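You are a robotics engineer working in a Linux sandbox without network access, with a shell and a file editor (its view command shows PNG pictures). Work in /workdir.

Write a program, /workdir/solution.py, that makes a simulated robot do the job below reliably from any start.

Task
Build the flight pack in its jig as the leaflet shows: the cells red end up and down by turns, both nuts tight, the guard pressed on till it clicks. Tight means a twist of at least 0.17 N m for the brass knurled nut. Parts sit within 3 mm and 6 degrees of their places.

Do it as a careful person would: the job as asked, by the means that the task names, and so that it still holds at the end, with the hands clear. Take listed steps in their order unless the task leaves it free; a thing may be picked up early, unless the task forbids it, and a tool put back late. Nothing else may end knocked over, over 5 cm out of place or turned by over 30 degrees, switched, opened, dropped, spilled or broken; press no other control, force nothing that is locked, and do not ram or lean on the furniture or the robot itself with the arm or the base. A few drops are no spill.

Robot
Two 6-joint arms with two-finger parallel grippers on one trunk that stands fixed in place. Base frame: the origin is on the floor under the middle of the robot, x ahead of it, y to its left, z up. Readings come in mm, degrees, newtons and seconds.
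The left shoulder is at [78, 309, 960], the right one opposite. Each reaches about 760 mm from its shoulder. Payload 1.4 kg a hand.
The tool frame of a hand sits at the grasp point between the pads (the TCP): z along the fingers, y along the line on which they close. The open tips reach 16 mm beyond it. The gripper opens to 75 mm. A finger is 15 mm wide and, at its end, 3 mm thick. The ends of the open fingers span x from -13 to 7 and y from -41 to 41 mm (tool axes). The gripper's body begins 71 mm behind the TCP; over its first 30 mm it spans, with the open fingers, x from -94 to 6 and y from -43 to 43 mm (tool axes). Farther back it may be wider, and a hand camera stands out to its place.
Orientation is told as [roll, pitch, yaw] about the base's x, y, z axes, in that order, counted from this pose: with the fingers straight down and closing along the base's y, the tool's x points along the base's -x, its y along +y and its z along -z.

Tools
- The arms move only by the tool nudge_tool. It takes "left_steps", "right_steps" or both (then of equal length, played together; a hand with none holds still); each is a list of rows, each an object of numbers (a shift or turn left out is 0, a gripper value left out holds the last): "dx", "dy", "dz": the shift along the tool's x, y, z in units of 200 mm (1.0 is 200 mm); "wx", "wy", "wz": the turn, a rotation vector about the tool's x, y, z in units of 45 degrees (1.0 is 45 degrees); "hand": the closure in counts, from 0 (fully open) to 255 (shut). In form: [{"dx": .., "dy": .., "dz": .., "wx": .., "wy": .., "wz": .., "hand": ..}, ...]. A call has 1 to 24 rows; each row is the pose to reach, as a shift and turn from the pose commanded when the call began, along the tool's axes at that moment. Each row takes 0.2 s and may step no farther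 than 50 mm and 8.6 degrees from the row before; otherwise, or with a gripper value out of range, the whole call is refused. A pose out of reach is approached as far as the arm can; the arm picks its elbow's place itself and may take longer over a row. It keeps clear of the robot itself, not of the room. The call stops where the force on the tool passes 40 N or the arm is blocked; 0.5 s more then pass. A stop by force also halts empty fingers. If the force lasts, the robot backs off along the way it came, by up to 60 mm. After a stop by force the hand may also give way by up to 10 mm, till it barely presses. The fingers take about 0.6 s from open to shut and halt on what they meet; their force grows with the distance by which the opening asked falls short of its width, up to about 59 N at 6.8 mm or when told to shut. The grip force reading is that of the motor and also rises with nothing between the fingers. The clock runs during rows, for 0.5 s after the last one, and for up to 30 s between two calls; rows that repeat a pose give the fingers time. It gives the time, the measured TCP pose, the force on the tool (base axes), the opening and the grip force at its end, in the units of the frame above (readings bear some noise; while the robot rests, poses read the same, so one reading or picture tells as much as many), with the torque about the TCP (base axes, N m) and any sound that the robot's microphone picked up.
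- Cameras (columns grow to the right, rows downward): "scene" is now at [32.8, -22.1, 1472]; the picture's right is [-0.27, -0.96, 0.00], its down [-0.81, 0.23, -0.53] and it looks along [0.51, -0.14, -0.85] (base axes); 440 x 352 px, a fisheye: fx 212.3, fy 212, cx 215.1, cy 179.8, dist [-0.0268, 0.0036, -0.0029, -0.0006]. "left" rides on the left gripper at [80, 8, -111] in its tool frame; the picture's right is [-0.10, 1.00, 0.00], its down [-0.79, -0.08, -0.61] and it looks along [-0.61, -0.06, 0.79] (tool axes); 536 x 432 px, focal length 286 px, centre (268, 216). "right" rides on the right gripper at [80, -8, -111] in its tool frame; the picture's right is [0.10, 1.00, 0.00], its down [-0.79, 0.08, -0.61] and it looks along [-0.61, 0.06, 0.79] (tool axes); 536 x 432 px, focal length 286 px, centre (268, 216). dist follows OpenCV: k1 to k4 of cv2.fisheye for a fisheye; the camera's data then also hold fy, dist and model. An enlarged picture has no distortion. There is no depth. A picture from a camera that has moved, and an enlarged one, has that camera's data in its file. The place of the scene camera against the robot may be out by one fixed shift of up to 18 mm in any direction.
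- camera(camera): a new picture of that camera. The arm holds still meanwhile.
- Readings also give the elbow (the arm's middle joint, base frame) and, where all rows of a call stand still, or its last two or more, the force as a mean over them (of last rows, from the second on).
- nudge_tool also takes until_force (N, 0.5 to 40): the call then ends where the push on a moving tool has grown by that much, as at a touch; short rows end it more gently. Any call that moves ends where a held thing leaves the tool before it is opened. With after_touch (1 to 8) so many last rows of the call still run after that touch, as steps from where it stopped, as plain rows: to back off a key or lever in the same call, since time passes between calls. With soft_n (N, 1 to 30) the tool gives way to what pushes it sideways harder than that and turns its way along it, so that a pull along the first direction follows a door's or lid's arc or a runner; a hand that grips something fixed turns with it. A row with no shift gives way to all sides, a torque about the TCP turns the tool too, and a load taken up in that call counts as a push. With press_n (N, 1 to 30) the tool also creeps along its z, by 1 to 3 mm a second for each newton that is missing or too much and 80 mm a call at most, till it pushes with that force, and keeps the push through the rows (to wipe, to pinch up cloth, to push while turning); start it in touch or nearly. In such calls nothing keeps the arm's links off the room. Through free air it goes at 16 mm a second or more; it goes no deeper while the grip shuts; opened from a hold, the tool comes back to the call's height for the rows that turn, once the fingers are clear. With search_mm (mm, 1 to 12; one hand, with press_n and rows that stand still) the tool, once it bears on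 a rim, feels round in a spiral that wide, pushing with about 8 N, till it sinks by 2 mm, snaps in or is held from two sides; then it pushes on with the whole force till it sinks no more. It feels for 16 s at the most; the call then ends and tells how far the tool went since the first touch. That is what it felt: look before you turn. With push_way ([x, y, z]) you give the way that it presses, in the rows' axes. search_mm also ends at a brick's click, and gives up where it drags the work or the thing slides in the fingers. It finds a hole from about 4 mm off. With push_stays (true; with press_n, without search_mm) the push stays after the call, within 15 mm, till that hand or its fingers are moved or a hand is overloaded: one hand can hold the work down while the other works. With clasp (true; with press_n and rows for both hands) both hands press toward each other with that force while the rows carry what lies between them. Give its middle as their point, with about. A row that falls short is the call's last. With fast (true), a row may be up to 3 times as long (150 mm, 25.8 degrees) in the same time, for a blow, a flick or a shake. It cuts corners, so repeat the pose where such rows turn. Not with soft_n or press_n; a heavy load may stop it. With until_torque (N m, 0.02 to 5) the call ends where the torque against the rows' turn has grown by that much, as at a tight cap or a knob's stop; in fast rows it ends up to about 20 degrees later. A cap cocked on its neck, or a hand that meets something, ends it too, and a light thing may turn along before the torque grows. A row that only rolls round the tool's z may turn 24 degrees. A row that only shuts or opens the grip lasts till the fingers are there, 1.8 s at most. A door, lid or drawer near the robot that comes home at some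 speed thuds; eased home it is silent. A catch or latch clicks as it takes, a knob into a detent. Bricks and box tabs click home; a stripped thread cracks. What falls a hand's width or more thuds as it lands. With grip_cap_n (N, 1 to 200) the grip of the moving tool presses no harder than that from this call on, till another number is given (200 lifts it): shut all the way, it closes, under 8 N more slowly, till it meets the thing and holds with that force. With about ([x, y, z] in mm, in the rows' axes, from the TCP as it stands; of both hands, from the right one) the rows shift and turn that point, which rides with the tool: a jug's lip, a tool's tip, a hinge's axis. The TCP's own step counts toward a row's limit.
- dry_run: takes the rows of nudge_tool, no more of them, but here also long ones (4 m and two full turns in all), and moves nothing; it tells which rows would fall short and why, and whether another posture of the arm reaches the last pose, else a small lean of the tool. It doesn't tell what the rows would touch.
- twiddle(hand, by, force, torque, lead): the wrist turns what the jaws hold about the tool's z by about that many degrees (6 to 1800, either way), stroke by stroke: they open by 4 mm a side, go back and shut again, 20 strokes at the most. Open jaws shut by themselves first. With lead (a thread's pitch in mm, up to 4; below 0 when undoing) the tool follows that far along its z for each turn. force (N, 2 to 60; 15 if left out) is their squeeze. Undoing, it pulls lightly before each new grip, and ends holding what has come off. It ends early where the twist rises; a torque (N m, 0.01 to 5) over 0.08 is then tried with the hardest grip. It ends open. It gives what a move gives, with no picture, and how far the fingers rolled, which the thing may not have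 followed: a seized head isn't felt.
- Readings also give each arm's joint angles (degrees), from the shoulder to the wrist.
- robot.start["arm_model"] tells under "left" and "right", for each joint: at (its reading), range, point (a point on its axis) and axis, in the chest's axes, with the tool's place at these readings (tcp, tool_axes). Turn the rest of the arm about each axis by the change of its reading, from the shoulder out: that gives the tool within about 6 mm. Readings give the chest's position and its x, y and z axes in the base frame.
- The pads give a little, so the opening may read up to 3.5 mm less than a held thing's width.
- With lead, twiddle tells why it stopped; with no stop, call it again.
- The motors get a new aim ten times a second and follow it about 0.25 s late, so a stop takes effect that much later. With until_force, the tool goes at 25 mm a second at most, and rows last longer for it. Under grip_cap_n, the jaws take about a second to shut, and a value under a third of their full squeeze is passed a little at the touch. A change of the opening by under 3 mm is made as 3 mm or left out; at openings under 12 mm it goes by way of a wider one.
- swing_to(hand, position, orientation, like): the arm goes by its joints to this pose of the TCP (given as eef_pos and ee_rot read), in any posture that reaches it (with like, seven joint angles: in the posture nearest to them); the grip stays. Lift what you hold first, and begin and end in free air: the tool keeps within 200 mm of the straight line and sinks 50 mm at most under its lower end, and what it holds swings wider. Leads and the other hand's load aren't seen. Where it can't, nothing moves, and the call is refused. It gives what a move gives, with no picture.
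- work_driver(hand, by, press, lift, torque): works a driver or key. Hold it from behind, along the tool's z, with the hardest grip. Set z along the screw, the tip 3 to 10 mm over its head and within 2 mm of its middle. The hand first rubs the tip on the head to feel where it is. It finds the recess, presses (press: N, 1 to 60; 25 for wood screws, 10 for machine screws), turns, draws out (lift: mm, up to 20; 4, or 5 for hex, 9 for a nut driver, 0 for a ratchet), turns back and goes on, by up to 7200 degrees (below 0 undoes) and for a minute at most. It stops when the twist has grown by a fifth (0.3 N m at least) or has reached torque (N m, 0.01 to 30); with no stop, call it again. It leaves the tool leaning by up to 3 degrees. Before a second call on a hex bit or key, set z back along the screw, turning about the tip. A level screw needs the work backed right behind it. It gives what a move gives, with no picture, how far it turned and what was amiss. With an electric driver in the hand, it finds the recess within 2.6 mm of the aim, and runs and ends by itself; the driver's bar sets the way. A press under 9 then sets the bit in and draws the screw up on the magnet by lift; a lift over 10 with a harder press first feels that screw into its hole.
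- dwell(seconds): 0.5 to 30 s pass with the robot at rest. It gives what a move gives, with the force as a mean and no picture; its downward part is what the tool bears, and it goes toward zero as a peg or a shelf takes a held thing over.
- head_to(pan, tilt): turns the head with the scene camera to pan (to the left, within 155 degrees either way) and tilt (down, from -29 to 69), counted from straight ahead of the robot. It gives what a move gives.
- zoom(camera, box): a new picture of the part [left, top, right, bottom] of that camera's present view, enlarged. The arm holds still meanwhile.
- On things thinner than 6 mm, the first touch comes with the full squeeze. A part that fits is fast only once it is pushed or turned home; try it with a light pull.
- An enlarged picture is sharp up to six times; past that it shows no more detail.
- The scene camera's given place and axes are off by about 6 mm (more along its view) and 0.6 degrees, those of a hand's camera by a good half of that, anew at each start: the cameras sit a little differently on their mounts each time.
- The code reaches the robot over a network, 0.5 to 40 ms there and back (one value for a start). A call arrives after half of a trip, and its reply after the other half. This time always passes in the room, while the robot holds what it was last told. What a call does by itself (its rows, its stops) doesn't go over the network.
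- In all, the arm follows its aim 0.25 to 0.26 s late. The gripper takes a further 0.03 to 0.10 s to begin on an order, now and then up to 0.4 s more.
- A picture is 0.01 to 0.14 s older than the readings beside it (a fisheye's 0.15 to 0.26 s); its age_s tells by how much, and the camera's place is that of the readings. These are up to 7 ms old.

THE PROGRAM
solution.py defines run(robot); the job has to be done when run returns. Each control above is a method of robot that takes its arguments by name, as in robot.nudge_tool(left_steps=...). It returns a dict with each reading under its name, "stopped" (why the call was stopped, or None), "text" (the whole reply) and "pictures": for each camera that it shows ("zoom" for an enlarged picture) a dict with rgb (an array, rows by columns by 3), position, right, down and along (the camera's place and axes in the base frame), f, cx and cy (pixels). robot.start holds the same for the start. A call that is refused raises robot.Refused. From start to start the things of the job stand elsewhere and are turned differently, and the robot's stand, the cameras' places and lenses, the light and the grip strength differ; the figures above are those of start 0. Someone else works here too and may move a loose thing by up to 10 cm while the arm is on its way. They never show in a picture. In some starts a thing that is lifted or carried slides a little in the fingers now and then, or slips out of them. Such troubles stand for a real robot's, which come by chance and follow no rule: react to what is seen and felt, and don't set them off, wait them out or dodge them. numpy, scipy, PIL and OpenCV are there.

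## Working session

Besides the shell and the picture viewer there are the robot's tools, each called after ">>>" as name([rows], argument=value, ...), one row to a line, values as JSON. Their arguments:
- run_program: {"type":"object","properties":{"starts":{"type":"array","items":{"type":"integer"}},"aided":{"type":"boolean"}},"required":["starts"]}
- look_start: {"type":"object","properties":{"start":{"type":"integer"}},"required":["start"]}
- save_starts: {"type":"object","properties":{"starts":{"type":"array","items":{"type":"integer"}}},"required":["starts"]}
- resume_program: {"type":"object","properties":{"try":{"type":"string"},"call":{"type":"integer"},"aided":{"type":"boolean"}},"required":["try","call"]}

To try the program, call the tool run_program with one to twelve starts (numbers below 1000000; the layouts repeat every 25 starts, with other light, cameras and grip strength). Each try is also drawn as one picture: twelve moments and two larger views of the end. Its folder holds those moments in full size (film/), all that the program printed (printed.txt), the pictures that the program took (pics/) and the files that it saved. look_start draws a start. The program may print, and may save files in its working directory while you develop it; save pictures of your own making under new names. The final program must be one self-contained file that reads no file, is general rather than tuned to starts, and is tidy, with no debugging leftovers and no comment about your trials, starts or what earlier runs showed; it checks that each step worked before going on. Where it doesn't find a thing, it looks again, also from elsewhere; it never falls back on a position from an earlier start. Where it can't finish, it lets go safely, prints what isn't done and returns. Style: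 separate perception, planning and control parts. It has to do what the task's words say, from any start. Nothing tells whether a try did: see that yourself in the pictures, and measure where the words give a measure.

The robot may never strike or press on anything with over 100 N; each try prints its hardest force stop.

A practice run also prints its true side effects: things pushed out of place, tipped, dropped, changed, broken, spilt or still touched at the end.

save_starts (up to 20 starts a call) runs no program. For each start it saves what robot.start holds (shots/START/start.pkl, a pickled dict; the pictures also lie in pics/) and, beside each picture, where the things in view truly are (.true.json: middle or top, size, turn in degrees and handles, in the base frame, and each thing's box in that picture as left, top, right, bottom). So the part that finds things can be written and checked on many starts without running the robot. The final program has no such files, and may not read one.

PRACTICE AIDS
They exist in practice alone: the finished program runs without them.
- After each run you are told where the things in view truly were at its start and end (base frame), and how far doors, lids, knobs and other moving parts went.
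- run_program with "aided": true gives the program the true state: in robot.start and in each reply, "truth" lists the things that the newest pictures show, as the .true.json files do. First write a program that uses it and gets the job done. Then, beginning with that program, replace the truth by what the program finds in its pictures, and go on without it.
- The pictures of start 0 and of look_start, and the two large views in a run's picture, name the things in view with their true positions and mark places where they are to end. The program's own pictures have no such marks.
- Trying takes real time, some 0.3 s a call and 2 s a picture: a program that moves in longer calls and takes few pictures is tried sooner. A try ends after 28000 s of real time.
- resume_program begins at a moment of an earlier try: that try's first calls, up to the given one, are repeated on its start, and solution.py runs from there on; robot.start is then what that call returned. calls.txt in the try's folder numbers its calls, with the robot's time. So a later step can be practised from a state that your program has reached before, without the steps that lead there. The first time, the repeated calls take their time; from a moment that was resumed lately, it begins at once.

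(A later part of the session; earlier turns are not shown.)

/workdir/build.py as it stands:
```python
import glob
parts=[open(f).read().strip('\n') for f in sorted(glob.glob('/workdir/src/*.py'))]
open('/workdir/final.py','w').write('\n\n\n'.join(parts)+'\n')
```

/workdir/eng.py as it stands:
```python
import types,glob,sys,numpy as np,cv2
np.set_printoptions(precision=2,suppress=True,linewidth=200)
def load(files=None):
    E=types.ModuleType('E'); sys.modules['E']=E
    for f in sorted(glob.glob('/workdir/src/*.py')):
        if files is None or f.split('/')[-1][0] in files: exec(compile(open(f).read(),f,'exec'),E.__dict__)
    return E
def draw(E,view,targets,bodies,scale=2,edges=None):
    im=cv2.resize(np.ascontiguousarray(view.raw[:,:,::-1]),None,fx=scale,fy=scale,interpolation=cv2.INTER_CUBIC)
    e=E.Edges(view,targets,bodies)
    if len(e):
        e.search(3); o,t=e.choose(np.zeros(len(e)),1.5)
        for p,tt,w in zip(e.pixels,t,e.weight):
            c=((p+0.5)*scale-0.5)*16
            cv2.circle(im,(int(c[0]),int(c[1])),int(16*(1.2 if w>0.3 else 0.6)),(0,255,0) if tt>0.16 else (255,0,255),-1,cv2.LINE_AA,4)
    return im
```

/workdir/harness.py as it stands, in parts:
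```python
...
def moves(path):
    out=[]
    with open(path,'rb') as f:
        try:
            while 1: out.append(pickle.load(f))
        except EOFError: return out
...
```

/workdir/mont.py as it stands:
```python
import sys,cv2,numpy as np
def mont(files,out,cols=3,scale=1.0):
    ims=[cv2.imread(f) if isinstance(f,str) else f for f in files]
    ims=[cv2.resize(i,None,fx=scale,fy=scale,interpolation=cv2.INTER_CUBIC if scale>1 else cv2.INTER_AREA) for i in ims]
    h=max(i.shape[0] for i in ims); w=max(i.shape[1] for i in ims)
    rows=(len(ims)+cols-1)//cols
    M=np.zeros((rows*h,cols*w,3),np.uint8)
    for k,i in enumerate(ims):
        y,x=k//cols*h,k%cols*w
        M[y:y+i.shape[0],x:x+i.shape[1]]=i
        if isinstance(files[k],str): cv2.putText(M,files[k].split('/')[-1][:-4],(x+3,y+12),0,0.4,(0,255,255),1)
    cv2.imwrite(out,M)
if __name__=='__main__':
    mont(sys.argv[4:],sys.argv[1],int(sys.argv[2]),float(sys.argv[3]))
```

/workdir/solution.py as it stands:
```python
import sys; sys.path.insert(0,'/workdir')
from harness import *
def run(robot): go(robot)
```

>>> run_program(starts=[0,3,5,7], aided=true)

```text
start 0: the program ran to its end; ended at 1577 s after 1150 calls; force stops 0; side effects: none; picture: runs/040_start0/film.png
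truly, at the start (base frame, mm): cell shell middle [411.0, -316.0, 786.0], turned 96.0 degrees; lithium cell middle [513.0, 129.0, 776.0], turned -90.0 degrees; lithium cell middle [513.0, 181.0, 776.0], turned -90.0 degrees; lithium cell middle [569.0, 77.0, 776.0], turned -90.0 degrees; lithium cell middle [569.0, 181.0, 776.0], turned -90.0 degrees; lithium cell middle [513.0, 77.0, 776.0], turned -90.0 degrees; lithium cell middle [569.0, 129.0, 776.0], turned -90.0 degrees; orange spacer frame middle [402.0, -46.0, 745.0], turned -87.0 degrees; green contact board middle [487.0, -206.0, 750.0], turned 141.0 degrees; blue pack cover middle [651.0, -376.0, 745.0], turned 93.0 degrees; brass knurled nut middle [447.0, 56.0, 746.0], turned -110.0 degrees; brass knurled nut middle [448.0, 130.0, 746.0], turned -80.0 degrees; red connector guard middle [413.0, 94.0, 747.0], turned 115.0 degrees
truly, at the end (base frame, mm): cell shell middle [561.0, -106.0, 792.0], turned -90.0 degrees; lithium cell middle [561.0, -96.0, 782.0], turned -110.0 degrees; lithium cell middle [561.0, -74.0, 782.0], turned 70.0 degrees; lithium cell middle [561.0, -139.0, 782.0], turned -120.0 degrees; lithium cell middle [561.0, -117.0, 782.0], turned -110.0 degrees; lithium cell middle [561.0, -52.0, 782.0], turned -70.0 degrees; lithium cell middle [561.0, -160.0, 782.0], turned -49.0 degrees; orange spacer frame middle [561.0, -106.0, 806.0], turned -90.0 degrees; green contact board middle [561.0, -106.0, 825.0], turned -90.0 degrees; blue pack cover middle [561.0, -106.0, 822.0], turned -90.0 degrees; brass knurled nut middle [561.0, -31.0, 833.0], turned -147.0 degrees; brass knurled nut middle [561.0, -181.0, 833.0], turned -35.0 degrees; red connector guard middle [561.0, -132.0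, 835.0], turned 91.0 degrees
The flight pack is built.
calls 1150 t 1576.3 real 2744

start 3: the program ran to its end; ended at 1865 s after 1344 calls; force stops 0; side effects: none; picture: runs/040_start3/film.png
truly, at the start (base frame, mm): cell shell middle [425.0, -314.0, 786.0], turned -88.0 degrees; lithium cell middle [513.0, 200.0, 776.0], turned -90.0 degrees; lithium cell middle [513.0, 252.0, 776.0], turned -90.0 degrees; lithium cell middle [569.0, 148.0, 776.0], turned -90.0 degrees; lithium cell middle [569.0, 252.0, 776.0], turned -90.0 degrees; lithium cell middle [513.0, 148.0, 776.0], turned -90.0 degrees; lithium cell middle [569.0, 200.0, 776.0], turned -90.0 degrees; orange spacer frame middle [491.0, -242.0, 745.0], turned -92.0 degrees; green contact board middle [429.0, -66.0, 750.0], turned 109.0 degrees; blue pack cover middle [679.0, -331.0, 745.0], turned -90.0 degrees; brass knurled nut middle [464.0, 68.0, 746.0], turned -56.0 degrees; brass knurled nut middle [452.0, 262.0, 746.0], turned 100.0 degrees; red connector guard middle [505.0, 340.0, 747.0], turned 55.0 degrees
truly, at the end (base frame, mm): cell shell middle [561.0, -35.0, 792.0], turned -90.0 degrees; lithium cell middle [561.0, -25.0, 782.0], turned -171.0 degrees; lithium cell middle [561.0, -3.0, 782.0], turned -102.0 degrees; lithium cell middle [561.0, -67.0, 782.0], turned -72.0 degrees; lithium cell middle [560.0, -89.0, 782.0], turned -30.0 degrees; lithium cell middle [561.0, 19.0, 782.0], turned -82.0 degrees; lithium cell middle [561.0, -46.0, 782.0], turned -162.0 degrees; orange spacer frame middle [561.0, -35.0, 806.0], turned -90.0 degrees; green contact board middle [561.0, -35.0, 825.0], turned -90.0 degrees; blue pack cover middle [561.0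, -35.0, 822.0], turned -90.0 degrees; brass knurled nut middle [561.0, 40.0, 833.0], turned -98.0 degrees; brass knurled nut middle [561.0, -110.0, 833.0], turned 96.0 degrees; red connector guard middle [561.0, -61.0, 835.0], turned 89.0 degrees
cell: the cell has moved
The flight pack is built.
calls 1344 t 1864.4 real 3179

start 5: the program ran to its end; ended at 1636 s after 1212 calls; force stops 0; side effects: none; picture: runs/040_start5/film.png
truly, at the start (base frame, mm): cell shell middle [425.0, 49.0, 786.0], turned 79.0 degrees; lithium cell middle [478.0, 235.0, 776.0], turned -90.0 degrees; lithium cell middle [478.0, 287.0, 776.0], turned -90.0 degrees; lithium cell middle [534.0, 287.0, 776.0], turned -90.0 degrees; lithium cell middle [478.0, 183.0, 776.0], turned -90.0 degrees; lithium cell middle [534.0, 235.0, 776.0], turned -90.0 degrees; orange spacer frame middle [452.0, -350.0, 745.0], turned 157.0 degrees; green contact board middle [414.0, -175.0, 750.0], turned -68.0 degrees; blue pack cover middle [611.0, -328.0, 745.0], turned 109.0 degrees; brass knurled nut middle [393.0, 222.0, 746.0], turned -125.0 degrees; brass knurled nut middle [435.0, 261.0, 746.0], turned 171.0 degrees; red connector guard middle [523.0, 360.0, 747.0], turned -166.0 degrees
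truly, at the end (base frame, mm): cell shell middle [526.0, 0.0, 792.0], turned -90.0 degrees; lithium cell middle [526.0, -32.0, 782.0], turned 158.0 degrees; lithium cell middle [525.0, -54.0, 782.0], turned -90.0 degrees; lithium cell middle [526.0, 10.0, 782.0], turned -179.0 degrees; lithium cell middle [525.0, -11.0, 782.0], turned -100.0 degrees; lithium cell middle [525.0, 54.0, 782.0], turned 109.0 degrees; lithium cell middle [526.0, 32.0, 782.0], turned -100.0 degrees; orange spacer frame middle [526.0, 0.0, 806.0], turned -90.0 degrees; green contact board middle [526.0, -1.0, 825.0], turned -90.0 degrees; blue pack cover middle [526.0, 0.0, 822.0], turned -90.0 degrees; brass knurled nut middle [526.0, 75.0, 833.0], turned 156.0 degrees; brass knurled nut middle [525.0, -75.0, 833.0], turned 161.0 degrees; red connector guard middle [526.0, -27.0, 835.0], turned -91.0 degrees
The flight pack is built.
calls 1212 t 1635.2 real 2900

start 7: the program ran to its end; ended at 1868 s after 1353 calls; force stops 0; side effects: none; picture: runs/040_start7/film.png
truly, at the start (base frame, mm): cell shell middle [450.0, -88.0, 786.0], turned -125.0 degrees; lithium cell middle [513.0, 271.0, 776.0], turned -90.0 degrees; lithium cell middle [513.0, 323.0, 776.0], turned -90.0 degrees; lithium cell middle [569.0, 219.0, 776.0], turned -90.0 degrees; lithium cell middle [569.0, 323.0, 776.0], turned -90.0 degrees; lithium cell middle [513.0, 219.0, 776.0], turned -90.0 degrees; lithium cell middle [569.0, 271.0, 776.0], turned -90.0 degrees; orange spacer frame middle [493.0, -216.0, 745.0], turned -90.0 degrees; green contact board middle [565.0, -261.0, 764.0], turned 34.0 degrees; blue pack cover middle [667.0, -289.0, 745.0], turned -160.0 degrees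; brass knurled nut middle [419.0, 110.0, 746.0], turned -137.0 degrees; brass knurled nut middle [484.0, 158.0, 746.0], turned -119.0 degrees; red connector guard middle [592.0, 383.0, 747.0], turned -167.0 degrees
truly, at the end (base frame, mm): cell shell middle [561.0, 36.0, 792.0], turned -90.0 degrees; lithium cell middle [561.0, 4.0, 782.0], turned 160.0 degrees; lithium cell middle [561.0, 68.0, 782.0], turned 82.0 degrees; lithium cell middle [561.0, 47.0, 782.0], turned -161.0 degrees; lithium cell middle [561.0, 26.0, 782.0], turned -143.0 degrees; lithium cell middle [561.0, 90.0, 782.0], turned 108.0 degrees; lithium cell middle [561.0, -18.0, 782.0], turned -150.0 degrees; orange spacer frame middle [561.0, 36.0, 806.0], turned -90.0 degrees; green contact board middle [561.0, 36.0, 825.0], turned -90.0 degrees; blue pack cover middle [561.0, 36.0, 822.0], turned -90.0 degrees; brass knurled nut middle [560.0, -39.0, 833.0], turned -75.0 degrees; brass knurled nut middle [561.0, 111.0, 833.0], turned 136.0 degrees; red connector guard middle [561.0, 10.0, 835.0], turned 90.0 degrees
shell: stopped in row 9 (right hand): the held thing left the tool; the commanded pose is now the measured one
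shell: no clear way for the arm
shell: no clear way for the arm
The flight pack is built.
calls 1353 t 1868.1 real 3156
```

View /workdir/runs/040_start7/film.png

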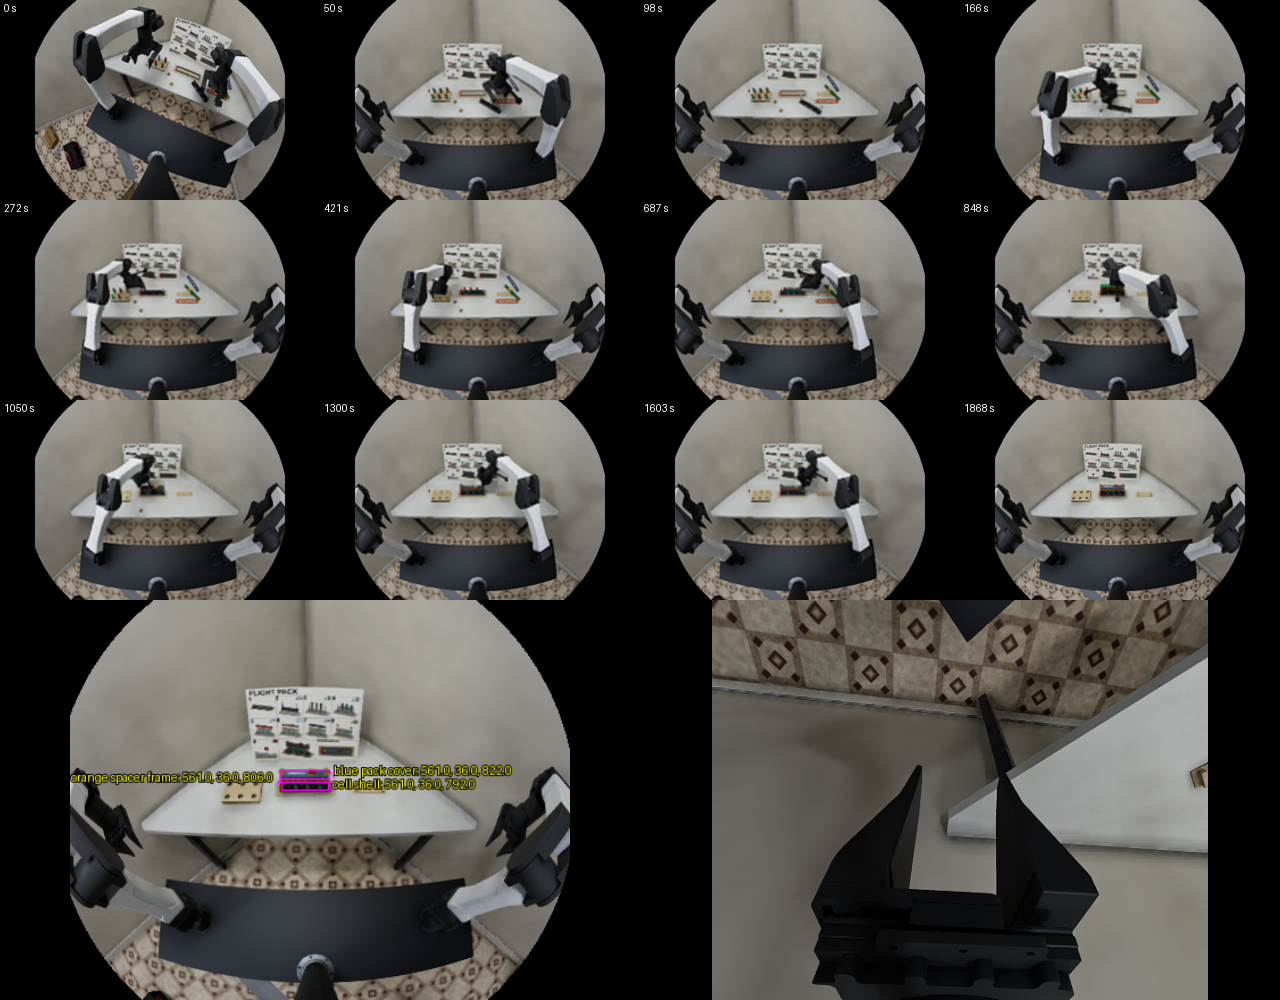

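```bash
cd /workdir; cp final.py /tmp/final_v1.py; grep -v "^observe\|^lower\|^swing\|^wind" runs/040_start7/trace.txt | cut -c1-200 | head -70; echo; grep -A200 "== fill nut 10" runs/040_start7/trace.txt | grep -v "^observe" | cut -c1-170
```

```text
take_stock [10-17 t17] 16 ['shell[453, -92, 787] y-124 t0', 'board[571, -269, 763] y37 t6', 'spacer[497, -222, 745] y90 t0', 'cover[673, -296, 745] y-159 t0', 'nut[420, 108, 747] y0 t0', 'nut[486, 157
place_camera [19-21 t36] 0.67/194 [-0.3 -1.7 -6.9 0.2 0.0 -0.1]
place_hand [21-22 t36] 0.95/932 [-3.8 4.4 -1.2 1.1 1.5 0.8]
place_camera [26-28 t52] 0.91/196 [-0.6 -0.6 -6.1 -0.1 -0.0 0.1]
place_hand [28-29 t52] 0.86/831 [-3.1 -3.9 -1.3 -0.7 1.3 1.4]
== fill shell 0 ck 29
next_move [29-29 t52] shell[446, -87, 787] y-125 t0 -> r 7.1 (l40 y54 rm41 op18) (l40 y90 rm9 op18) x60 real 88
locate [31-34 t59] shell[446, -87, 787] y-125 t0 T[450, -88, 786] y-125 t0
grasp [29-42 t68] shell w 26.4 miss [-0.2 1.1 -0.1 -0.1 0.0 -0.2]
!! 43 nudge_tool stopped in row 9 (right hand): the held thing left the tool; the commanded pose is now the measured one [] 75.2 6.4
## PRINT shell: stopped in row 9 (right hand): the held thing left the tool; the commanded pose is now the measured one
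back_off [43-43 t70]
back_off [43-47] RAISED Trouble('no clear way for the arm')
regroup [43-47] RAISED Trouble('no clear way for the arm')
## PRINT shell: no clear way for the arm
back_off [47-47 t76]
back_off [47-52 t91]
take_stock [55-65 t91] 16 ['shell[442, -88, 786] y-125 t0', 'board[562, -261, 763] y35 t4', 'spacer[490, -215, 745] y90 t0', 'cover[663, -288, 745] y-159 t0', 'nut[415, 110, 747] y0 t0', 'nut[480, 158
look_round [65-65 t91]
== fill shell 0 ck 65
next_move [65-65 t91] shell[442, -88, 786] y-125 t0 -> r 8.4 (l39 y54 rm40 op18) (l40 y90 rm9 op18) x60 real 162
grasp [65-65] RAISED Trouble('no clear way for the arm')
## PRINT shell: no clear way for the arm
back_off [65-65 t91]
back_off [65-65 t91]
take_stock [68-78 t91] 16 ['shell[442, -88, 787] y-125 t0', 'board[562, -261, 763] y35 t4', 'spacer[490, -215, 745] y90 t0', 'cover[663, -288, 745] y-159 t0', 'nut[415, 110, 747] y0 t0', 'nut[480, 158
look_round [78-78 t91]
== fill shell 0 ck 78
next_move [78-78 t91] shell[442, -88, 787] y-125 t0 VIA [429.0 -13.0] r 8.4 (l9 y54 rm28 op18) (l10 y78 rm22 op18) x0 real 195
locate [80-82 t120] shell[442, -88, 787] y-125 t0 T[446, -88, 786] y-125 t0
grasp [78-89 t129] shell w 26.4 miss [0.4 0.2 0.1 0.2 0.1 -0.2]
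locate [104-106 t151] shell[427, -15, 787] y-101 t0 T[431, -16, 786] y-102 t0
put_down [91-106 t151]
== fill shell 0 ck 106
next_move [106-106 t151] shell[427, -15, 787] y-101 t0 -> l 5.1 (l34 y-101 rm28 op18) (l34 y-89 rm7 op18) x0 real 271
locate [110-113 t169] shell[427, -15, 787] y-101 t0 T[431, -16, 786] y-102 t0
grasp [106-121 t180] shell w 26.4 miss [0.9 0.3 0.7 -0.1 -0.5 -0.1]
bring [123-127 t192]  [-2.7 -1.3 14.1 -0.4 0.4 0.2] F [-0.7 0.1 -1.0]
align [127-142 t198] [0.3 0.1 0.0 -0.0 -0.1 0.3] h -0.1
rock [146-147 t203]
engage [127-150 t203]  [-0.7 -0.2 1.4 -0.2 0.1 -0.3] F [-4.4 1.8 -0.2]
slide_home [150-154 t205] True [-0.1 -0.2 0.0 -0.1 -0.2 -0.1] F [3.9 -0.4 3.1]
== fill cell 1 ck 160
next_move [160-160 t210] cell[509, 219, 777] y90 t0 -> l 2.0 (l-24 y-109 rm25 op18) (l-24 y90 rm13 op18) x0 real 372
locate [162-165 t218] cell[509, 219, 777] y90 t0 T[513, 219, 776] y-90 t0
grasp [160-174 t227] cell w 16.8 miss [-0.6 -0.2 0.0 -0.3 -0.0 -0.1]
bring [177-191 t256]  [-0.6 -0.6 22.6 -0.1 0.3 0.0] F [-1.3 0.7 -0.2]
align [191-222 t272] [-0.9 -0.1 0.0 -0.1 0.0 0.0] h 6.9
rock [226-227 t278]
engage [191-230 t278]  [-0.0 -0.3 11.4 -0.2 -0.0 0.4] F [-2.5 0.2 0.1]
slide_home [230-235 t281] True [0.2 0.8 0.3 0.4 -0.1 -0.1] F [-0.1 -0.1 1.0]
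== fill cell 2 ck 241
next_move [241-241 t286] cell[565, 219, 777] y90 t0 -> l 1.5 (l29 y40 rm23 op18) (l30 y-29 rm20 op12) x0 real 539
locate [243-246 t294] cell[565, 219, 777] y90 t0 T[569, 219, 776] y-90 t0
grasp [241-253 t301] cell w 16.8 miss [-0.7 -0.0 -0.2 0.1 0.0 -0.1]
bring [256-266 t319]  [-0.4 -1.1 26.0 -0.3 0.1 0.0] F [1.3 0.6 0.6]
align [266-289 t330] [-0.1 0.7 0.0 -0.1 0.1 0.0] h 6.6
rock [293-294 t337]
engage [266-297 t337]  [0.6 -0.5 14.9 -0.7 0.3 -0.6] F [-0.8 1.1 -0.2]
slide_home [297-303 t340] True [-0.0 0.2 0.3 0.1 -0.1 0.0] F [0.9 0.1 1.4]
== fill cell 3 ck 309
next_move [309-309 t346] cell[509, 271, 777] y90 t0 -> l 2.2 (l34 y80 rm25 op18) (l34 y-29 rm20 op12) x0 real 673
locate [311-314 t354] cell[509, 271, 777] y90 t0 T[513, 271, 776] y-90 t0
grasp [309-323 t364] cell w 17.2 miss [0.2 0.8 0.5 -0.2 0.1 -0.0]
bring [326-337 t384]  [-0.9 -2.0 24.7 -0.4 0.1 -0.0] F [1.5 -0.3 -1.1]
align [337-356 t392] [-0.4 -0.2 0.0 -0.3 -0.0 0.0] h 5.6
engage [337-360 t395]  [-0.3 -0.5 16.9 -0.9 -0.0 0.0] F [-0.4 -0.8 0.5]
slide_home [360-366 t399] True [0.4 0.3 0.4 0.4 -0.2 -0.3] F [-0.5 0.7 3.9]
== fill cell 4 ck 372
next_move [372-372 t404] cell[508, 323, 777] y90 t179 -> l 4.2 (l-29 y-89 rm21 op18) (l-29 y90 rm13 op18) x0 real 789

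== fill nut 10 ck 869
next_move [869-869 t982] nut[480, 158, 747] y0 t0 -> l 0.9 (l24 y0 rm38 op18) (l24 y-29 rm18 op18) x0 real 1750
locate [871-874 t990] nut[480, 158, 747] y0 t0 T[484, 158, 746] y-119 t0
grasp [869-882 t998] nut w 20.8 miss [-0.2 0.0 -0.1 0.0 0.1 -0.0]
bring [885-890 t1011]  [0.6 -1.3 12.8 -0.2 -0.0 -0.1] F [-2.0 0.1 -1.5]
align [890-897 t1013] [-0.1 -0.1 0.0 -0.2 0.2 0.0] h 6.7
swing [897-898 t1016]  [-0.3 -0.8 2.4 -0.8 0.6 0.1] F [-0.2 1.2 0.9]
engage [890-901 t1016]  [-0.3 -0.4 3.2 -0.8 0.6 0.0] F [-0.2 1.2 0.9]
lower [901-901 t1016] True [-0.3 -0.4 3.2 -0.8 0.6 0.0] F [-0.2 1.2 0.9]
slide_home [901-905 t1018] True [-0.1 0.1 0.0 -0.2 0.1 -0.2] F [3.8 -1.1 0.3]
wind [920-925 t1052] 134/134 NoneType h 4.24 back [0.9 -1.0 2.2] T[562, 110, 838] y79 t0
wind [925-933 t1068] 134/134 NoneType h 3.97 back [-1.3 0.3 -3.9] T[562, 111, 838] y-56 t0
wind [933-940 t1086] 134/134 NoneType h 3.68 back [0.2 0.1 -0.2] T[562, 111, 837] y169 t0
wind [940-945 t1102] 134/134 NoneType h 3.38 back [0.6 -0.1 2.2] T[561, 111, 837] y34 t0
wind [945-953 t1118] 133/134 NoneType h 3.11 back [-0.2 -0.0 -0.8] T[562, 111, 837] y-101 t0
wind [953-958 t1132] 134/134 NoneType h 2.81 back [-0.7 0.9 -2.2] T[562, 111, 836] y125 t0
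wind [958-963 t1148] 134/134 NoneType h 2.51 back [1.1 -0.2 1.8] T[562, 111, 836] y-10 t0
wind [963-971 t1164] 134/134 NoneType h 2.27 back [0.3 -0.3 0.2] T[562, 111, 836] y-145 t0
wind [971-976 t1178] 134/134 NoneType h 1.97 back [-1.4 -0.1 -1.7] T[562, 111, 835] y81 t0
wind [976-981 t1193] 134/134 NoneType h 1.67 back [0.4 1.1 -1.7] T[562, 111, 835] y-54 t0
wind [981-989 t1209] 134/134 NoneType h 1.42 back [-0.9 0.4 -2.0] T[562, 111, 835] y171 t0
wind [989-994 t1224] 134/134 NoneType h 1.12 back [0.8 -0.5 3.4] T[562, 111, 835] y37 t0
screw [911-998 t1226] 1610 h 1.23
== fill nut 11 ck 998
next_move [998-998 t1226] nut[414, 110, 747] y0 t0 -> r 1.8 (l29 y9 rm20 op18) (l29 y30 rm17 op18) x0 real 2110
locate [1002-1005 t1244] nut[413, 110, 747] y0 t0 T[419, 110, 746] y-137 t0
grasp [998-1012 t1252] nut w 21.2 miss [0.5 0.5 0.0 -0.1 -0.1 -0.1]
bring [1015-1020 t1264]  [2.1 -1.2 11.5 -0.5 -0.2 -0.0] F [1.2 0.1 0.4]
align [1020-1035 t1272] [-0.0 0.2 0.0 -0.2 0.1 0.0] h 5.7
swing [1035-1036 t1275]  [0.9 -1.1 1.0 -1.0 0.1 0.3] F [-1.0 -1.1 0.6]
engage [1020-1039 t1275]  [0.4 -0.6 2.0 -1.0 0.1 0.3] F [-1.0 -1.1 0.6]
lower [1039-1039 t1275] True [0.4 -0.6 2.0 -1.0 0.1 0.3] F [-1.0 -1.1 0.6]
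slide_home [1039-1043 t1277] True [0.1 -0.1 -0.4 0.0 0.1 0.4] F [3.9 1.3 0.4]
wind [1060-1065 t1312] 114/114 NoneType h 4.02 back [-0.1 0.9 3.2] T[562, -39, 838] y128 t0
wind [1065-1074 t1328] 114/114 NoneType h 3.67 back [-1.4 -0.0 -3.7] T[561, -39, 837] y13 t0
wind [1074-1081 t1346] 114/114 NoneType h 3.42 back [1.0 0.5 3.5] T[562, -40, 837] y-99 t0
wind [1081-1088 t1363] 114/114 NoneType h 3.16 back [-1.7 0.2 -1.4] T[561, -39, 837] y145 t0
wind [1088-1096 t1379] 114/114 NoneType h 2.90 back [-1.2 -0.1 -0.5] T[562, -39, 837] y35 t0
wind [1096-1101 t1392] 114/114 NoneType h 2.65 back [-0.6 -1.1 -3.4] T[562, -40, 836] y-80 t0
wind [1101-1108 t1410] 114/114 NoneType h 2.39 back [0.2 1.4 5.9] T[562, -40, 836] y170 t0
wind [1108-1117 t1428] 114/114 NoneType h 2.17 back [-1.1 0.3 -0.6] T[561, -39, 836] y38 t0
wind [1117-1122 t1442] 114/114 NoneType h 1.92 back [-1.8 -1.5 -4.6] T[562, -39, 836] y-76 t0
wind [1122-1128 t1458] 114/114 NoneType h 1.66 back [0.1 0.4 2.0] T[561, -39, 835] y172 t0
wind [1128-1136 t1474] 114/114 NoneType h 1.38 back [0.8 1.3 4.8] T[561, -39, 835] y57 t0
wind [1136-1142 t1490] 114/114 NoneType h 1.12 back [0.7 0.7 2.6] T[561, -39, 835] y-54 t0
wind [1142-1147 t1504] 114/114 NoneType h 0.87 back [1.7 0.5 4.0] T[562, -39, 835] y-169 t0
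wind [1147-1156 t1522] 114/114 NoneType h 0.58 back [1.1 0.3 3.3] T[561, -40, 834] y81 t0
wind [1156-1162 t1538] 114/114 NoneType h 0.32 back [-1.2 -0.6 -4.1] T[562, -40, 834] y-34 t0
wind [1162-1168 t1555] 114/114 NoneType h 0.07 back [-0.6 0.5 -3.2] T[561, -39, 834] y-144 t0
wind [1168-1177 t1572] 114/114 NoneType h -0.15 back [-0.6 -1.3 1.6] T[562, -40, 834] y101 t0
wind [1177-1182 t1586] 114/114 NoneType h -0.40 back [-1.1 0.1 -3.7] T[561, -40, 833] y-8 t0
!! 1187 nudge_tool stopped in row 13 (right hand): the torque grew by the amount asked; the commanded pose is now the measured on [] 43.6 20.4
wind [1182-1190 t1603] 75/114 Stall h -0.57 back [2.2 1.0 5.1] T[561, -40, 833] y-57 t0
!! 1194 nudge_tool stopped in row 9 (right hand): the torque grew by the amount asked; the commanded pose is now the measured one [] 43.6 20.8
wind [1190-1200 t1618] 45/114 Stall h -0.38 back [1.0 0.6 1.7] T[561, -40, 833] y-71 t0
!! 1202 nudge_tool stopped in row 3 (right hand): the torque grew by the amount asked; the commanded pose is now the measured one [] 43.6 20.8
wind [1200-1205 t1627] 5/114 Stall h -0.40 back [-0.9 -0.6 -1.9] T[561, -40, 833] y-75 t0
screw [1049-1209 t1629] 2184 h -0.25
wind [1221-1226 t1668] 134/134 NoneType h 0.30 back [0.8 -0.6 1.5] T[561, 110, 834] y-98 t0
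wind [1226-1234 t1684] 133/134 NoneType h 0.12 back [0.1 -0.3 0.9] T[562, 110, 834] y128 t0
wind [1234-1239 t1699] 133/134 NoneType h -0.18 back [-0.9 -0.2 -1.1] T[561, 110, 834] y-6 t0
wind [1239-1244 t1716] 134/134 NoneType h -0.48 back [0.2 0.2 -0.2] T[561, 111, 833] y-139 t0
!! 1246 nudge_tool stopped in row 19 (left hand): the torque grew by the amount asked; the commanded pose is now the measured one [] 20.8 44.8
wind [1244-1253 t1733] 117/134 Stall h -0.45 back [-0.2 1.3 -2.3] T[561, 111, 833] y137 t0
!! 1255 nudge_tool stopped in row 7 (left hand): the torque grew by the amount asked; the commanded pose is now the measured one [] 20.8 44.8
wind [1253-1258 t1743] 25/134 Stall h -0.50 back [0.3 -0.6 3.6] T[561, 111, 833] y137 t0
screw [1209-1262 t1746] 678 h -0.49
!! 1279 nudge_tool stopped in row 5 (right hand): the torque grew by the amount asked; the commanded pose is now the measured one [] 44.0 20.8
wind [1277-1282 t1782] 11/124 Stall h -0.21 back [-0.6 1.6 2.9] T[561, -39, 833] y-75 t0
!! 1285 nudge_tool stopped in row 4 (right hand): the torque grew by the amount asked; the commanded pose is now the measured one [] 44.0 20.8
wind [1282-1291 t1792] 12/124 Stall h -0.23 back [0.2 1.7 3.3] T[561, -39, 833] y-75 t0
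screw [1262-1295 t1795] 23 h -0.23
== fill guard 12 ck 1295
next_move [1295-1295 t1795] guard[587, 383, 747] y16 t0 -> l 8.9 (l45 y16 rm37 op18) (l45 y-90 rm7 op18) x0 real 3051
locate [1299-1302 t1810] guard[585, 383, 747] y13 t0 T[592, 383, 747] y-167 t0
grasp [1295-1316 t1824] guard w 12.4 miss [-0.1 0.0 -1.9 -0.2 -0.3 0.1]
bring [1319-1325 t1839]  [-0.8 -0.4 7.7 -0.3 0.2 0.1] F [-0.7 -0.2 -0.3]
align [1325-1336 t1845] [-0.1 0.3 0.0 -0.2 -0.1 -0.0] h 7.8
swing [1336-1337 t1848]  [-0.7 0.2 3.4 -0.6 -0.3 -0.1] F [-2.0 -0.1 1.2]
engage [1325-1340 t1848]  [-0.1 0.1 4.3 -0.6 -0.1 -0.3] F [-2.0 -0.1 1.2]
!! 1342 nudge_tool None ['heard: snap'] 12.4 44.8
press_till_click [1340-1342 t1853]  [-2.6 -2.4 -5.5 -1.5 0.9 -0.1] F [0.4 -0.1 15.8]
back_off [1348-1351 t1868]
back_off [1351-1351 t1868]
back_off [1351-1351 t1868]
back_off [1351-1351 t1868]
back_off [1351-1351 t1868]
back_off [1351-1351 t1868]
## PRINT The flight pack is built.
end 1353 1868.1 real 3156.0060052871704
```

```bash
cd /workdir; for s in 0 3 5; do echo == $s; grep "^next_move\|^!!\|^##\|RAISED\|^take_stock\|^screw\|^rock\|^press\|^grasp\|^pull" runs/040_start$s/trace.txt | cut -c1-150 | sed 's/stopped in row//; s/the commanded pose.*measured on.//'| grep -v "grasp.*cell\|the torque grew"; done
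```

```text
== 0
take_stock [9-16 t14] 16 ['shell[422, -322, 787] y96 t0', 'board[498, -210, 750] y141 t0', 'spacer[411, -49, 745] y93 t0', 'cover[666, -380, 745] y93 
next_move [28-28 t49] shell[413, -321, 787] y96 t0 -> r 3.8 (l30 y-83 rm30 op18) (l29 y90 rm10 op18) x0 real 86
grasp [28-38 t64] shell w 26.5 miss [0.5 -1.0 0.5 0.0 -0.1 -0.1]
next_move [74-74 t94] cell[511, 74, 777] y90 t0 -> r 2.4 (l35 y40 rm19 op18) (l34 y60 rm20 op18) x0 real 175
rock [130-131 t144]
rock [139-140 t151]
next_move [150-150 t157] cell[511, 126, 777] y90 t0 -> r 3.5 (l39 y40 rm15 op18) (l39 y20 rm32 op18) x0 real 319
next_move [201-201 t204] cell[568, 74, 777] y90 t0 -> r 4.1 (l40 y40 rm12 op18) (l39 y10 rm34 op18) x0 real 400
next_move [265-265 t260] cell[510, 177, 776] y90 t179 VIA [426.0 170.0] l 9.3 (l0 y-109 rm21 op18) (l0 y17 rm29 op18) x0 real 532
next_move [301-301 t313] cell[424, 171, 773] y-142 t179 -> r 6.3 (l39 y47 rm21 op18) (l39 y80 rm17 op18) x0 real 619
next_move [365-365 t379] cell[566, 178, 776] y90 t179 VIA [462.0 0.0] l 8.0 (l19 y-9 rm18 op18) (l19 y-4 rm21 op18) x0 real 752
next_move [400-400 t427] cell[459, 4, 773] y95 t179 -> r 4.5 (l29 y95 rm23 op18) (l30 y70 rm17 op18) x0 real 823
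next_move [456-456 t489] cell[567, 126, 776] y90 t179 -> r 7.4 (l49 y40 rm14 op18) (l50 y80 rm22 op18) x0 real 924
next_move [543-543 t567] spacer[401, -51, 745] y93 t0 -> r 3.4 (l-24 y-86 rm13 op18) (l-24 y-89 rm13 op18) x-30 real 1091
grasp [543-555 t587] spacer w 26.3 miss [-1.0 -0.5 0.8 0.2 -0.1 0.2]
next_move [582-582 t618] board[488, -210, 750] y141 t0 -> r 6.2 (l-35 y141 rm5 op18) (l-34 y-89 rm13 op18) x26 real 1193
grasp [582-591 t637] board w 13.0 miss [0.2 0.0 0.3 0.2 -0.1 0.2]
next_move [626-626 t680] cover[653, -379, 745] y93 t0 PULL r 15.4 (l40 y0 rm16 op0) [70.0 -13.5] ang 30 real 1303
pull [626-639 t704]
take_stock [645-652 t714] 16 ['cover[629, -386, 745] y114 t0', 'nut[445, 52, 747] y0 t0', 'nut[446, 126, 747] y0 t0', 'guard[411, 90, 747] y112 t0']
next_move [652-652 t714] cover[629, -386, 745] y114 t0 -> r 5.1 (l-25 y114 rm6 op18) (l-24 y-89 rm11 op18) x29 real 1356
grasp [652-665 t739] cover w 26.3 miss [-0.7 -0.5 0.3 0.1 -0.3 -0.0]
next_move [696-696 t774] nut[445, 52, 747] y0 t0 -> r 2.0 (l29 y-10 rm21 op18) (l29 y30 rm15 op18) x0 real 1446
grasp [696-711 t793] nut w 21.4 miss [-1.4 -0.4 0.4 -0.1 -0.1 0.2]
screw [745-841 t1034] 1552 h 1.09
next_move [841-841 t1034] nut[446, 126, 747] y0 t0 -> r 1.4 (l29 y50 rm17 op18) (l29 y50 rm23 op18) x0 real 1813
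grasp [841-852 t1047] nut w 21.8 miss [0.8 -1.0 -0.0 0.0 0.1 0.1]
screw [890-1009 t1350] 2266 h -0.18
screw [1009-1076 t1484] 753 h -0.47
screw [1076-1101 t1515] 23 h -0.10
next_move [1101-1101 t1515] guard[411, 90, 747] y112 t0 -> r 1.7 (l25 y22 rm23 op17) (l24 y0 rm19 op11) x0 real 2638
grasp [1101-1114 t1532] guard w 20.0 miss [-1.0 -0.3 -0.5 -0.0 -0.1 -0.0]
rock [1133-1134 t1556]
!! 1139 nudge_tool None ['heard: snap'] 36.2 20.0
press_till_click [1137-1139 t1561]  [0.2 -1.5 -3.9 -1.2 -0.7 1.1] F [0.0 -0.9 18.6]
## PRINT The flight pack is built.
== 3
take_stock [9-16 t14] 16 ['shell[417, -329, 787] y-88 t0', 'board[423, -77, 750] y107 t0', 'spacer[485, -256, 745] y88 t0', 'cover[673, -347, 745] y-9
next_move [28-28 t48] shell[418, -324, 787] y-88 t0 -> r 3.9 (l-29 y-88 rm28 op18) (l-29 y-90 rm16 op18) x59 real 85
grasp [28-39 t62] shell w 26.1 miss [-0.2 0.1 -0.7 -0.3 0.0 0.0]
next_move [99-99 t102] cell[509, 137, 777] y89 t0 -> r 3.9 (l39 y49 rm13 op18) (l40 y59 rm20 op18) x0 real 212
next_move [151-151 t153] cell[510, 190, 777] y89 t0 -> l 3.3 (l34 y49 rm30 op18) (l34 y-30 rm15 op12) x0 real 317
next_move [212-212 t219] cell[565, 137, 777] y89 t0 -> l 4.4 (l39 y-50 rm30 op18) (l39 y-30 rm13 op12) x0 real 429
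rock [262-263 t272]
next_move [277-277 t281] cell[510, 242, 777] y89 t179 -> l 6.1 (l-34 y99 rm28 op18) (l-34 y89 rm4 op18) x0 real 576
rock [344-345 t350]
rock [346-347 t354]
rock [348-349 t358]
rock [350-351 t362]
rock [352-353 t367]
next_move [359-359 t372] cell[556, -15, 798] y79 t178 -> r 6.6 (l34 y49 rm19 op18) (l34 y69 rm14 op18) x0 real 770
locate [363-366] RAISED Trouble('the cell has moved')
## PRINT cell: the cell has moved
take_stock [373-382 t401] 16 ['board[424, -75, 750] y108 t0', 'spacer[485, -252, 745] y88 t0', 'cover[672, -343, 745] y-90 t0', 'cell[557, -14, 782] y
next_move [382-382 t401] cell[566, 189, 777] y89 t179 VIA [459.0 -4.0] l 8.2 (l19 y-10 rm19 op18) (l19 y-62 rm22 op18) x0 real 826
next_move [415-415 t446] cell[456, -2, 773] y37 t179 -> r 4.3 (l-29 y-72 rm22 op18) (l-30 y-90 rm12 op18) x0 real 892
rock [456-457 t497]
rock [458-459 t501]
rock [460-461 t506]
rock [462-463 t510]
rock [464-465 t514]
next_move [471-471 t519] cell[556, -56, 785] y19 t178 -> r 6.2 (l-30 y-90 rm11 op18) (l-29 y-90 rm12 op18) x0 real 1029
rock [490-491 t540]
next_move [501-501 t547] cell[566, 241, 777] y89 t179 VIA [402.0 73.0] l 5.7 (l19 y-10 rm21 op18) (l19 y-65 rm38 op18) x0 real 1092
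next_move [538-538 t596] cell[399, 74, 773] y34 t180 -> r 2.2 (l-24 y154 rm19 op18) (l-24 y-90 rm14 op18) x0 real 1174
next_move [616-616 t683] spacer[485, -252, 745] y88 t0 -> r 2.5 (l-29 y-91 rm28 op18) (l-29 y-90 rm12 op18) x-14 real 1337
grasp [616-625 t696] spacer w 26.5 miss [0.5 -0.7 0.2 0.1 0.2 0.4]
next_move [665-665 t734] board[424, -76, 750] y108 t0 -> r 4.0 (l-25 y108 rm15 op18) (l-24 y-90 rm12 op18) x25 real 1434
grasp [665-681 t761] board w 12.9 miss [0.2 0.7 0.5 -0.2 0.2 -0.2]
next_move [716-716 t802] cover[672, -343, 745] y-90 t0 PULL r 12.0 (l49 y2 rm19 op0) [-70.0 13.5] ang 45 real 1527
pull [716-730 t828]
take_stock [737-744 t839] 16 ['cover[642, -355, 745] y-53 t0', 'nut[450, 252, 747] y0 t0', 'nut[460, 59, 747] y0 t0', 'guard[503, 330, 747] y55 t0']
next_move [744-744 t839] cover[642, -355, 745] y-53 t0 VIA [408.0 -419.0] r 8.9 (l29 y-53 rm10 op18) (l29 y-91 rm33 op18) x-30 real 1580
grasp [744-758 t862] cover w 25.7 miss [0.1 0.5 -0.8 -0.0 -0.2 0.1]
next_move [781-781 t893] cover[404, -419, 745] y-91 t0 -> r 3.0 (l-24 y-91 rm28 op18) (l-24 y-90 rm11 op18) x14 real 1642
grasp [781-792 t908] cover w 26.1 miss [0.7 -1.0 -0.4 0.0 -0.3 -0.0]
rock [819-820 t939]
next_move [832-832 t948] nut[460, 58, 747] y0 t0 -> l 1.8 (l29 y-100 rm28 op18) (l30 y-30 rm16 op18) x0 real 1729
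grasp [832-847 t972] nut w 21.8 miss [-0.5 0.5 -1.0 -0.3 -0.0 0.2]
screw [881-975 t1218] 1493 h 1.17
next_move [975-975 t1218] nut[450, 252, 747] y0 t0 -> l 5.8 (l44 y20 rm37 op18) (l45 y-40 rm10 op18) x0 real 2098
grasp [975-990 t1239] nut w 21.4 miss [-0.3 0.0 -0.3 0.0 -0.1 -0.1]
rock [1014-1015 t1266]
screw [1028-1166 t1589] 2166 h -0.00
screw [1166-1225 t1722] 743 h -0.30
screw [1225-1256 t1770] 41 h -0.11
next_move [1256-1256 t1770] guard[503, 330, 747] y55 t0 -> l 7.1 (l45 y-34 rm45 op17) (l44 y0 rm10 op7) x0 real 3022
grasp [1256-1272 t1795] guard w 19.9 miss [0.5 0.4 -0.5 -0.1 0.2 -0.3]
rock [1324-1325 t1838]
!! 1330 nudge_tool  7 (left hand): the arm was blocked;  ['heard: snap'] 19.9 44.5
press_till_click [1328-1331 t1845]  [1.7 0.1 1.4 -2.0 0.3 -0.7] F [-0.7 0.2 0.7]
## PRINT The flight pack is built.
== 5
take_stock [9-16 t15] 16 ['shell[439, 55, 787] y77 t0', 'board[424, -170, 750] y-69 t0', 'spacer[460, -345, 745] y156 t0', 'cover[619, -326, 745] y107
next_move [28-28 t50] shell[435, 50, 787] y78 t0 VIA [450.0 443.0] l 6.2 (l9 y-101 rm25 op18) (l9 y-76 rm23 op18) x0 real 89
grasp [28-40 t78] shell w 26.3 miss [0.8 -0.4 0.4 0.0 -0.1 0.0]
next_move [56-56 t102] shell[447, 443, 787] y103 t0 -> l 2.5 (l24 y103 rm27 op18) (l25 y-90 rm4 op18) x-14 real 168
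grasp [56-65 t119] shell w 26.3 miss [0.7 -0.1 0.1 -0.1 0.2 -0.1]
rock [116-117 t161]
next_move [131-131 t168] cell[490, 184, 777] y89 t0 -> l 1.4 (l-19 y-110 rm25 op18) (l-19 y89 rm10 op18) x0 real 320
next_move [186-186 t227] cell[546, 183, 777] y89 t0 -> l 1.0 (l24 y59 rm17 op18) (l25 y-30 rm15 op12) x0 real 415
rock [239-240 t282]
next_move [251-251 t290] cell[490, 236, 777] y89 t0 -> l 1.6 (l29 y79 rm22 op18) (l29 y-30 rm14 op12) x0 real 560
rock [304-305 t348]
take_stock [327-333 t370] 16 ['board[421, -174, 750] y-68 t0', 'spacer[457, -349, 745] y-23 t0', 'cover[616, -329, 745] y107 t0', 'nut[426, 329, 747] 
next_move [333-333 t370] cell[546, 236, 777] y89 t179 -> l 2.6 (l29 y-70 rm23 op18) (l29 y-80 rm13 op18) x0 real 737
next_move [414-414 t440] cell[546, 287, 777] y89 t179 -> l 3.9 (l34 y-70 rm23 op18) (l34 y-80 rm12 op18) x0 real 871
next_move [464-464 t490] cell[491, 288, 777] y89 t179 -> l 5.3 (l34 y-70 rm33 op18) (l35 y-70 rm11 op18) x0 real 963
rock [515-516 t545]
rock [525-526 t552]
next_move [536-536 t559] spacer[457, -349, 745] y-23 t0 -> r 4.6 (l34 y-23 rm39 op18) (l35 y89 rm12 op18) x-30 real 1118
grasp [536-558 t590] spacer w 26.3 miss [-1.1 -0.1 -0.1 -0.1 -0.4 0.1]
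rock [586-587 t619]
rock [591-592 t624]
next_move [604-604 t634] board[421, -174, 750] y-68 t0 -> r 3.6 (l-15 y-68 rm33 op18) (l-15 y-90 rm5 op18) x25 real 1259
grasp [604-617 t652] board w 12.9 miss [-1.0 0.4 -1.0 -0.2 -0.6 -0.0]
rock [642-643 t681]
rock [644-645 t686]
rock [646-647 t690]
rock [648-649 t694]
next_move [657-657 t701] cover[616, -329, 745] y107 t0 -> r 5.1 (l-25 y107 rm7 op18) (l-24 y-90 rm9 op18) x44 real 1386
grasp [657-679 t730] cover w 26.3 miss [0.4 0.3 0.5 0.2 0.3 -0.1]
next_move [714-714 t770] nut[406, 225, 747] y0 t0 -> l 0.7 (l19 y-60 rm46 op18) (l19 y-40 rm13 op18) x0 real 1487
grasp [714-730 t794] nut w 20.4 miss [-0.1 0.7 0.6 -0.0 -0.1 0.0]
rock [754-755 t819]
screw [768-856 t1021] 1542 h 1.08
next_move [856-856 t1021] nut[426, 329, 747] y0 t0 -> l 2.5 (l34 y19 rm37 op18) (l34 y-40 rm11 op18) x0 real 1838
grasp [856-869 t1040] nut w 20.7 miss [-0.5 -0.4 -0.5 0.2 -0.2 -0.0]
rock [901-902 t1070]
screw [915-1034 t1360] 2186 h -0.33
screw [1034-1093 t1485] 743 h -0.49
screw [1093-1123 t1530] 9 h -0.21
next_move [1123-1123 t1530] guard[537, 361, 747] y15 t0 -> l 3.5 (l29 y-74 rm21 op17) (l30 y-1 rm8 op11) x0 real 2725
grasp [1123-1141 t1560] guard w 20.0 miss [-0.9 0.6 -0.4 -0.6 0.1 0.3]
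rock [1194-1195 t1611]
!! 1200 nudge_tool None ['heard: snap'] 20.0 44.4
press_till_click [1198-1200 t1616]  [-0.5 -2.0 -7.6 0.4 -0.2 -0.9] F [0.5 -1.4 17.5]
## PRINT The flight pack is built.
```

```bash
cd /workdir; python3 - <<'E'
import sys; sys.path.insert(0,'/workdir')
from harness import *
np.set_printoptions(precision=2)
for s in (0,3,5,7):
    print(s)
    for m in moves(f'runs/040_start{s}/moves.pkl'):
        if m[3].get('stopped') and 'until_torque' in m[2]:
            side='left' if 'left_steps' in m[2] else 'right'
            print('  ',m[0],side,m[3]['stopped'][:60],m[3][side+'_ft_torque'],m[3][side+'_contact_force'],m[3][side+'_grasp_force'])
E
```

```text
0
   993 right stopped in row 14 (right hand): the torque grew by the amoun [0.2, -0.03, -0.01] [0.0, -0.4, 0.7] 27.3
   999 right stopped in row 3 (right hand): the torque grew by the amount [-0.01, 0.0, -0.08] [-4.9, 0.3, -0.2] 27.3
   1061 right stopped in row 6 (right hand): the torque grew by the amount [0.04, -0.06, 0.04] [-2.7, -1.9, 0.0] 29.7
   1066 right stopped in row 7 (right hand): the torque grew by the amount [0.02, -0.04, 0.03] [-2.5, -1.3, 0.1] 29.4
   1086 right stopped in row 4 (right hand): the torque grew by the amount [-0.05, -0.04, 0.07] [-3.5, -1.0, -0.4] 26.8
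   1091 right stopped in row 4 (right hand): the torque grew by the amount [-0.05, -0.02, 0.03] [-4.0, -0.7, -0.2] 29.1
3
   1148 right stopped in row 9 (right hand): the torque grew by the amount [0.19, 0.06, 0.04] [-0.5, -0.2, 0.0] 29.5
   1156 right stopped in row 5 (right hand): the torque grew by the amount [0.03, -0.06, -0.11] [-3.5, 0.1, 0.1] 28.1
   1212 left stopped in row 17 (left hand): the torque grew by the amount [0.04, 0.06, -0.12] [2.1, 0.8, 3.4] 27.7
   1218 left stopped in row 6 (left hand): the torque grew by the amount  [0.08, 0.0, -0.3] [-1.5, 2.0, -0.2] 26.2
   1240 right stopped in row 6 (right hand): the torque grew by the amount [-0.03, -0.03, 0.0] [-3.9, -1.5, -0.2] 28.3
   1246 right stopped in row 4 (right hand): the torque grew by the amount [0.02, -0.05, -0.1] [-3.2, -0.3, -2.7] 28.4
5
   1019 right stopped in row 15 (right hand): the torque grew by the amoun [0.1, 0.05, -0.09] [2.3, -0.3, 4.3] 28.5
   1024 right stopped in row 3 (right hand): the torque grew by the amount [-0.01, -0.02, -0.11] [-4.4, -0.9, 0.2] 31.1
   1077 left stopped in row 20 (left hand): the torque grew by the amount [0.03, 0.01, -0.22] [4.5, -1.5, 3.5] 29.7
   1086 left stopped in row 4 (left hand): the torque grew by the amount  [-0.06, -0.05, -0.27] [-4.2, 3.0, 0.0] 29.1
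   1108 right stopped in row 3 (right hand): the torque grew by the amount [0.02, -0.06, -0.04] [-3.9, -0.4, -1.3] 31.6
   1113 right stopped in row 3 (right hand): the torque grew by the amount [-0.01, -0.06, -0.07] [-4.6, -0.5, -2.0] 31.6
7
   1187 right stopped in row 13 (right hand): the torque grew by the amoun [0.12, 0.06, -0.06] [2.4, 1.8, 2.0] 26.8
   1194 right stopped in row 9 (right hand): the torque grew by the amount [0.09, 0.0, -0.11] [-1.4, 0.1, -0.6] 25.3
   1202 right stopped in row 3 (right hand): the torque grew by the amount [0.02, -0.04, -0.06] [-4.1, -0.7, -0.2] 28.2
   1246 left stopped in row 19 (left hand): the torque grew by the amount [0.05, -0.01, -0.08] [2.3, -0.6, 2.5] 28.5
   1255 left stopped in row 7 (left hand): the torque grew by the amount  [0.04, 0.03, -0.04] [-3.2, 0.8, -0.3] 26.5
   1279 right stopped in row 5 (right hand): the torque grew by the amount [0.0, -0.05, -0.11] [-3.2, -1.2, -3.1] 28.1
   1285 right stopped in row 4 (right hand): the torque grew by the amount [-0.02, -0.01, -0.04] [-3.4, -1.4, 0.4] 26.3
```

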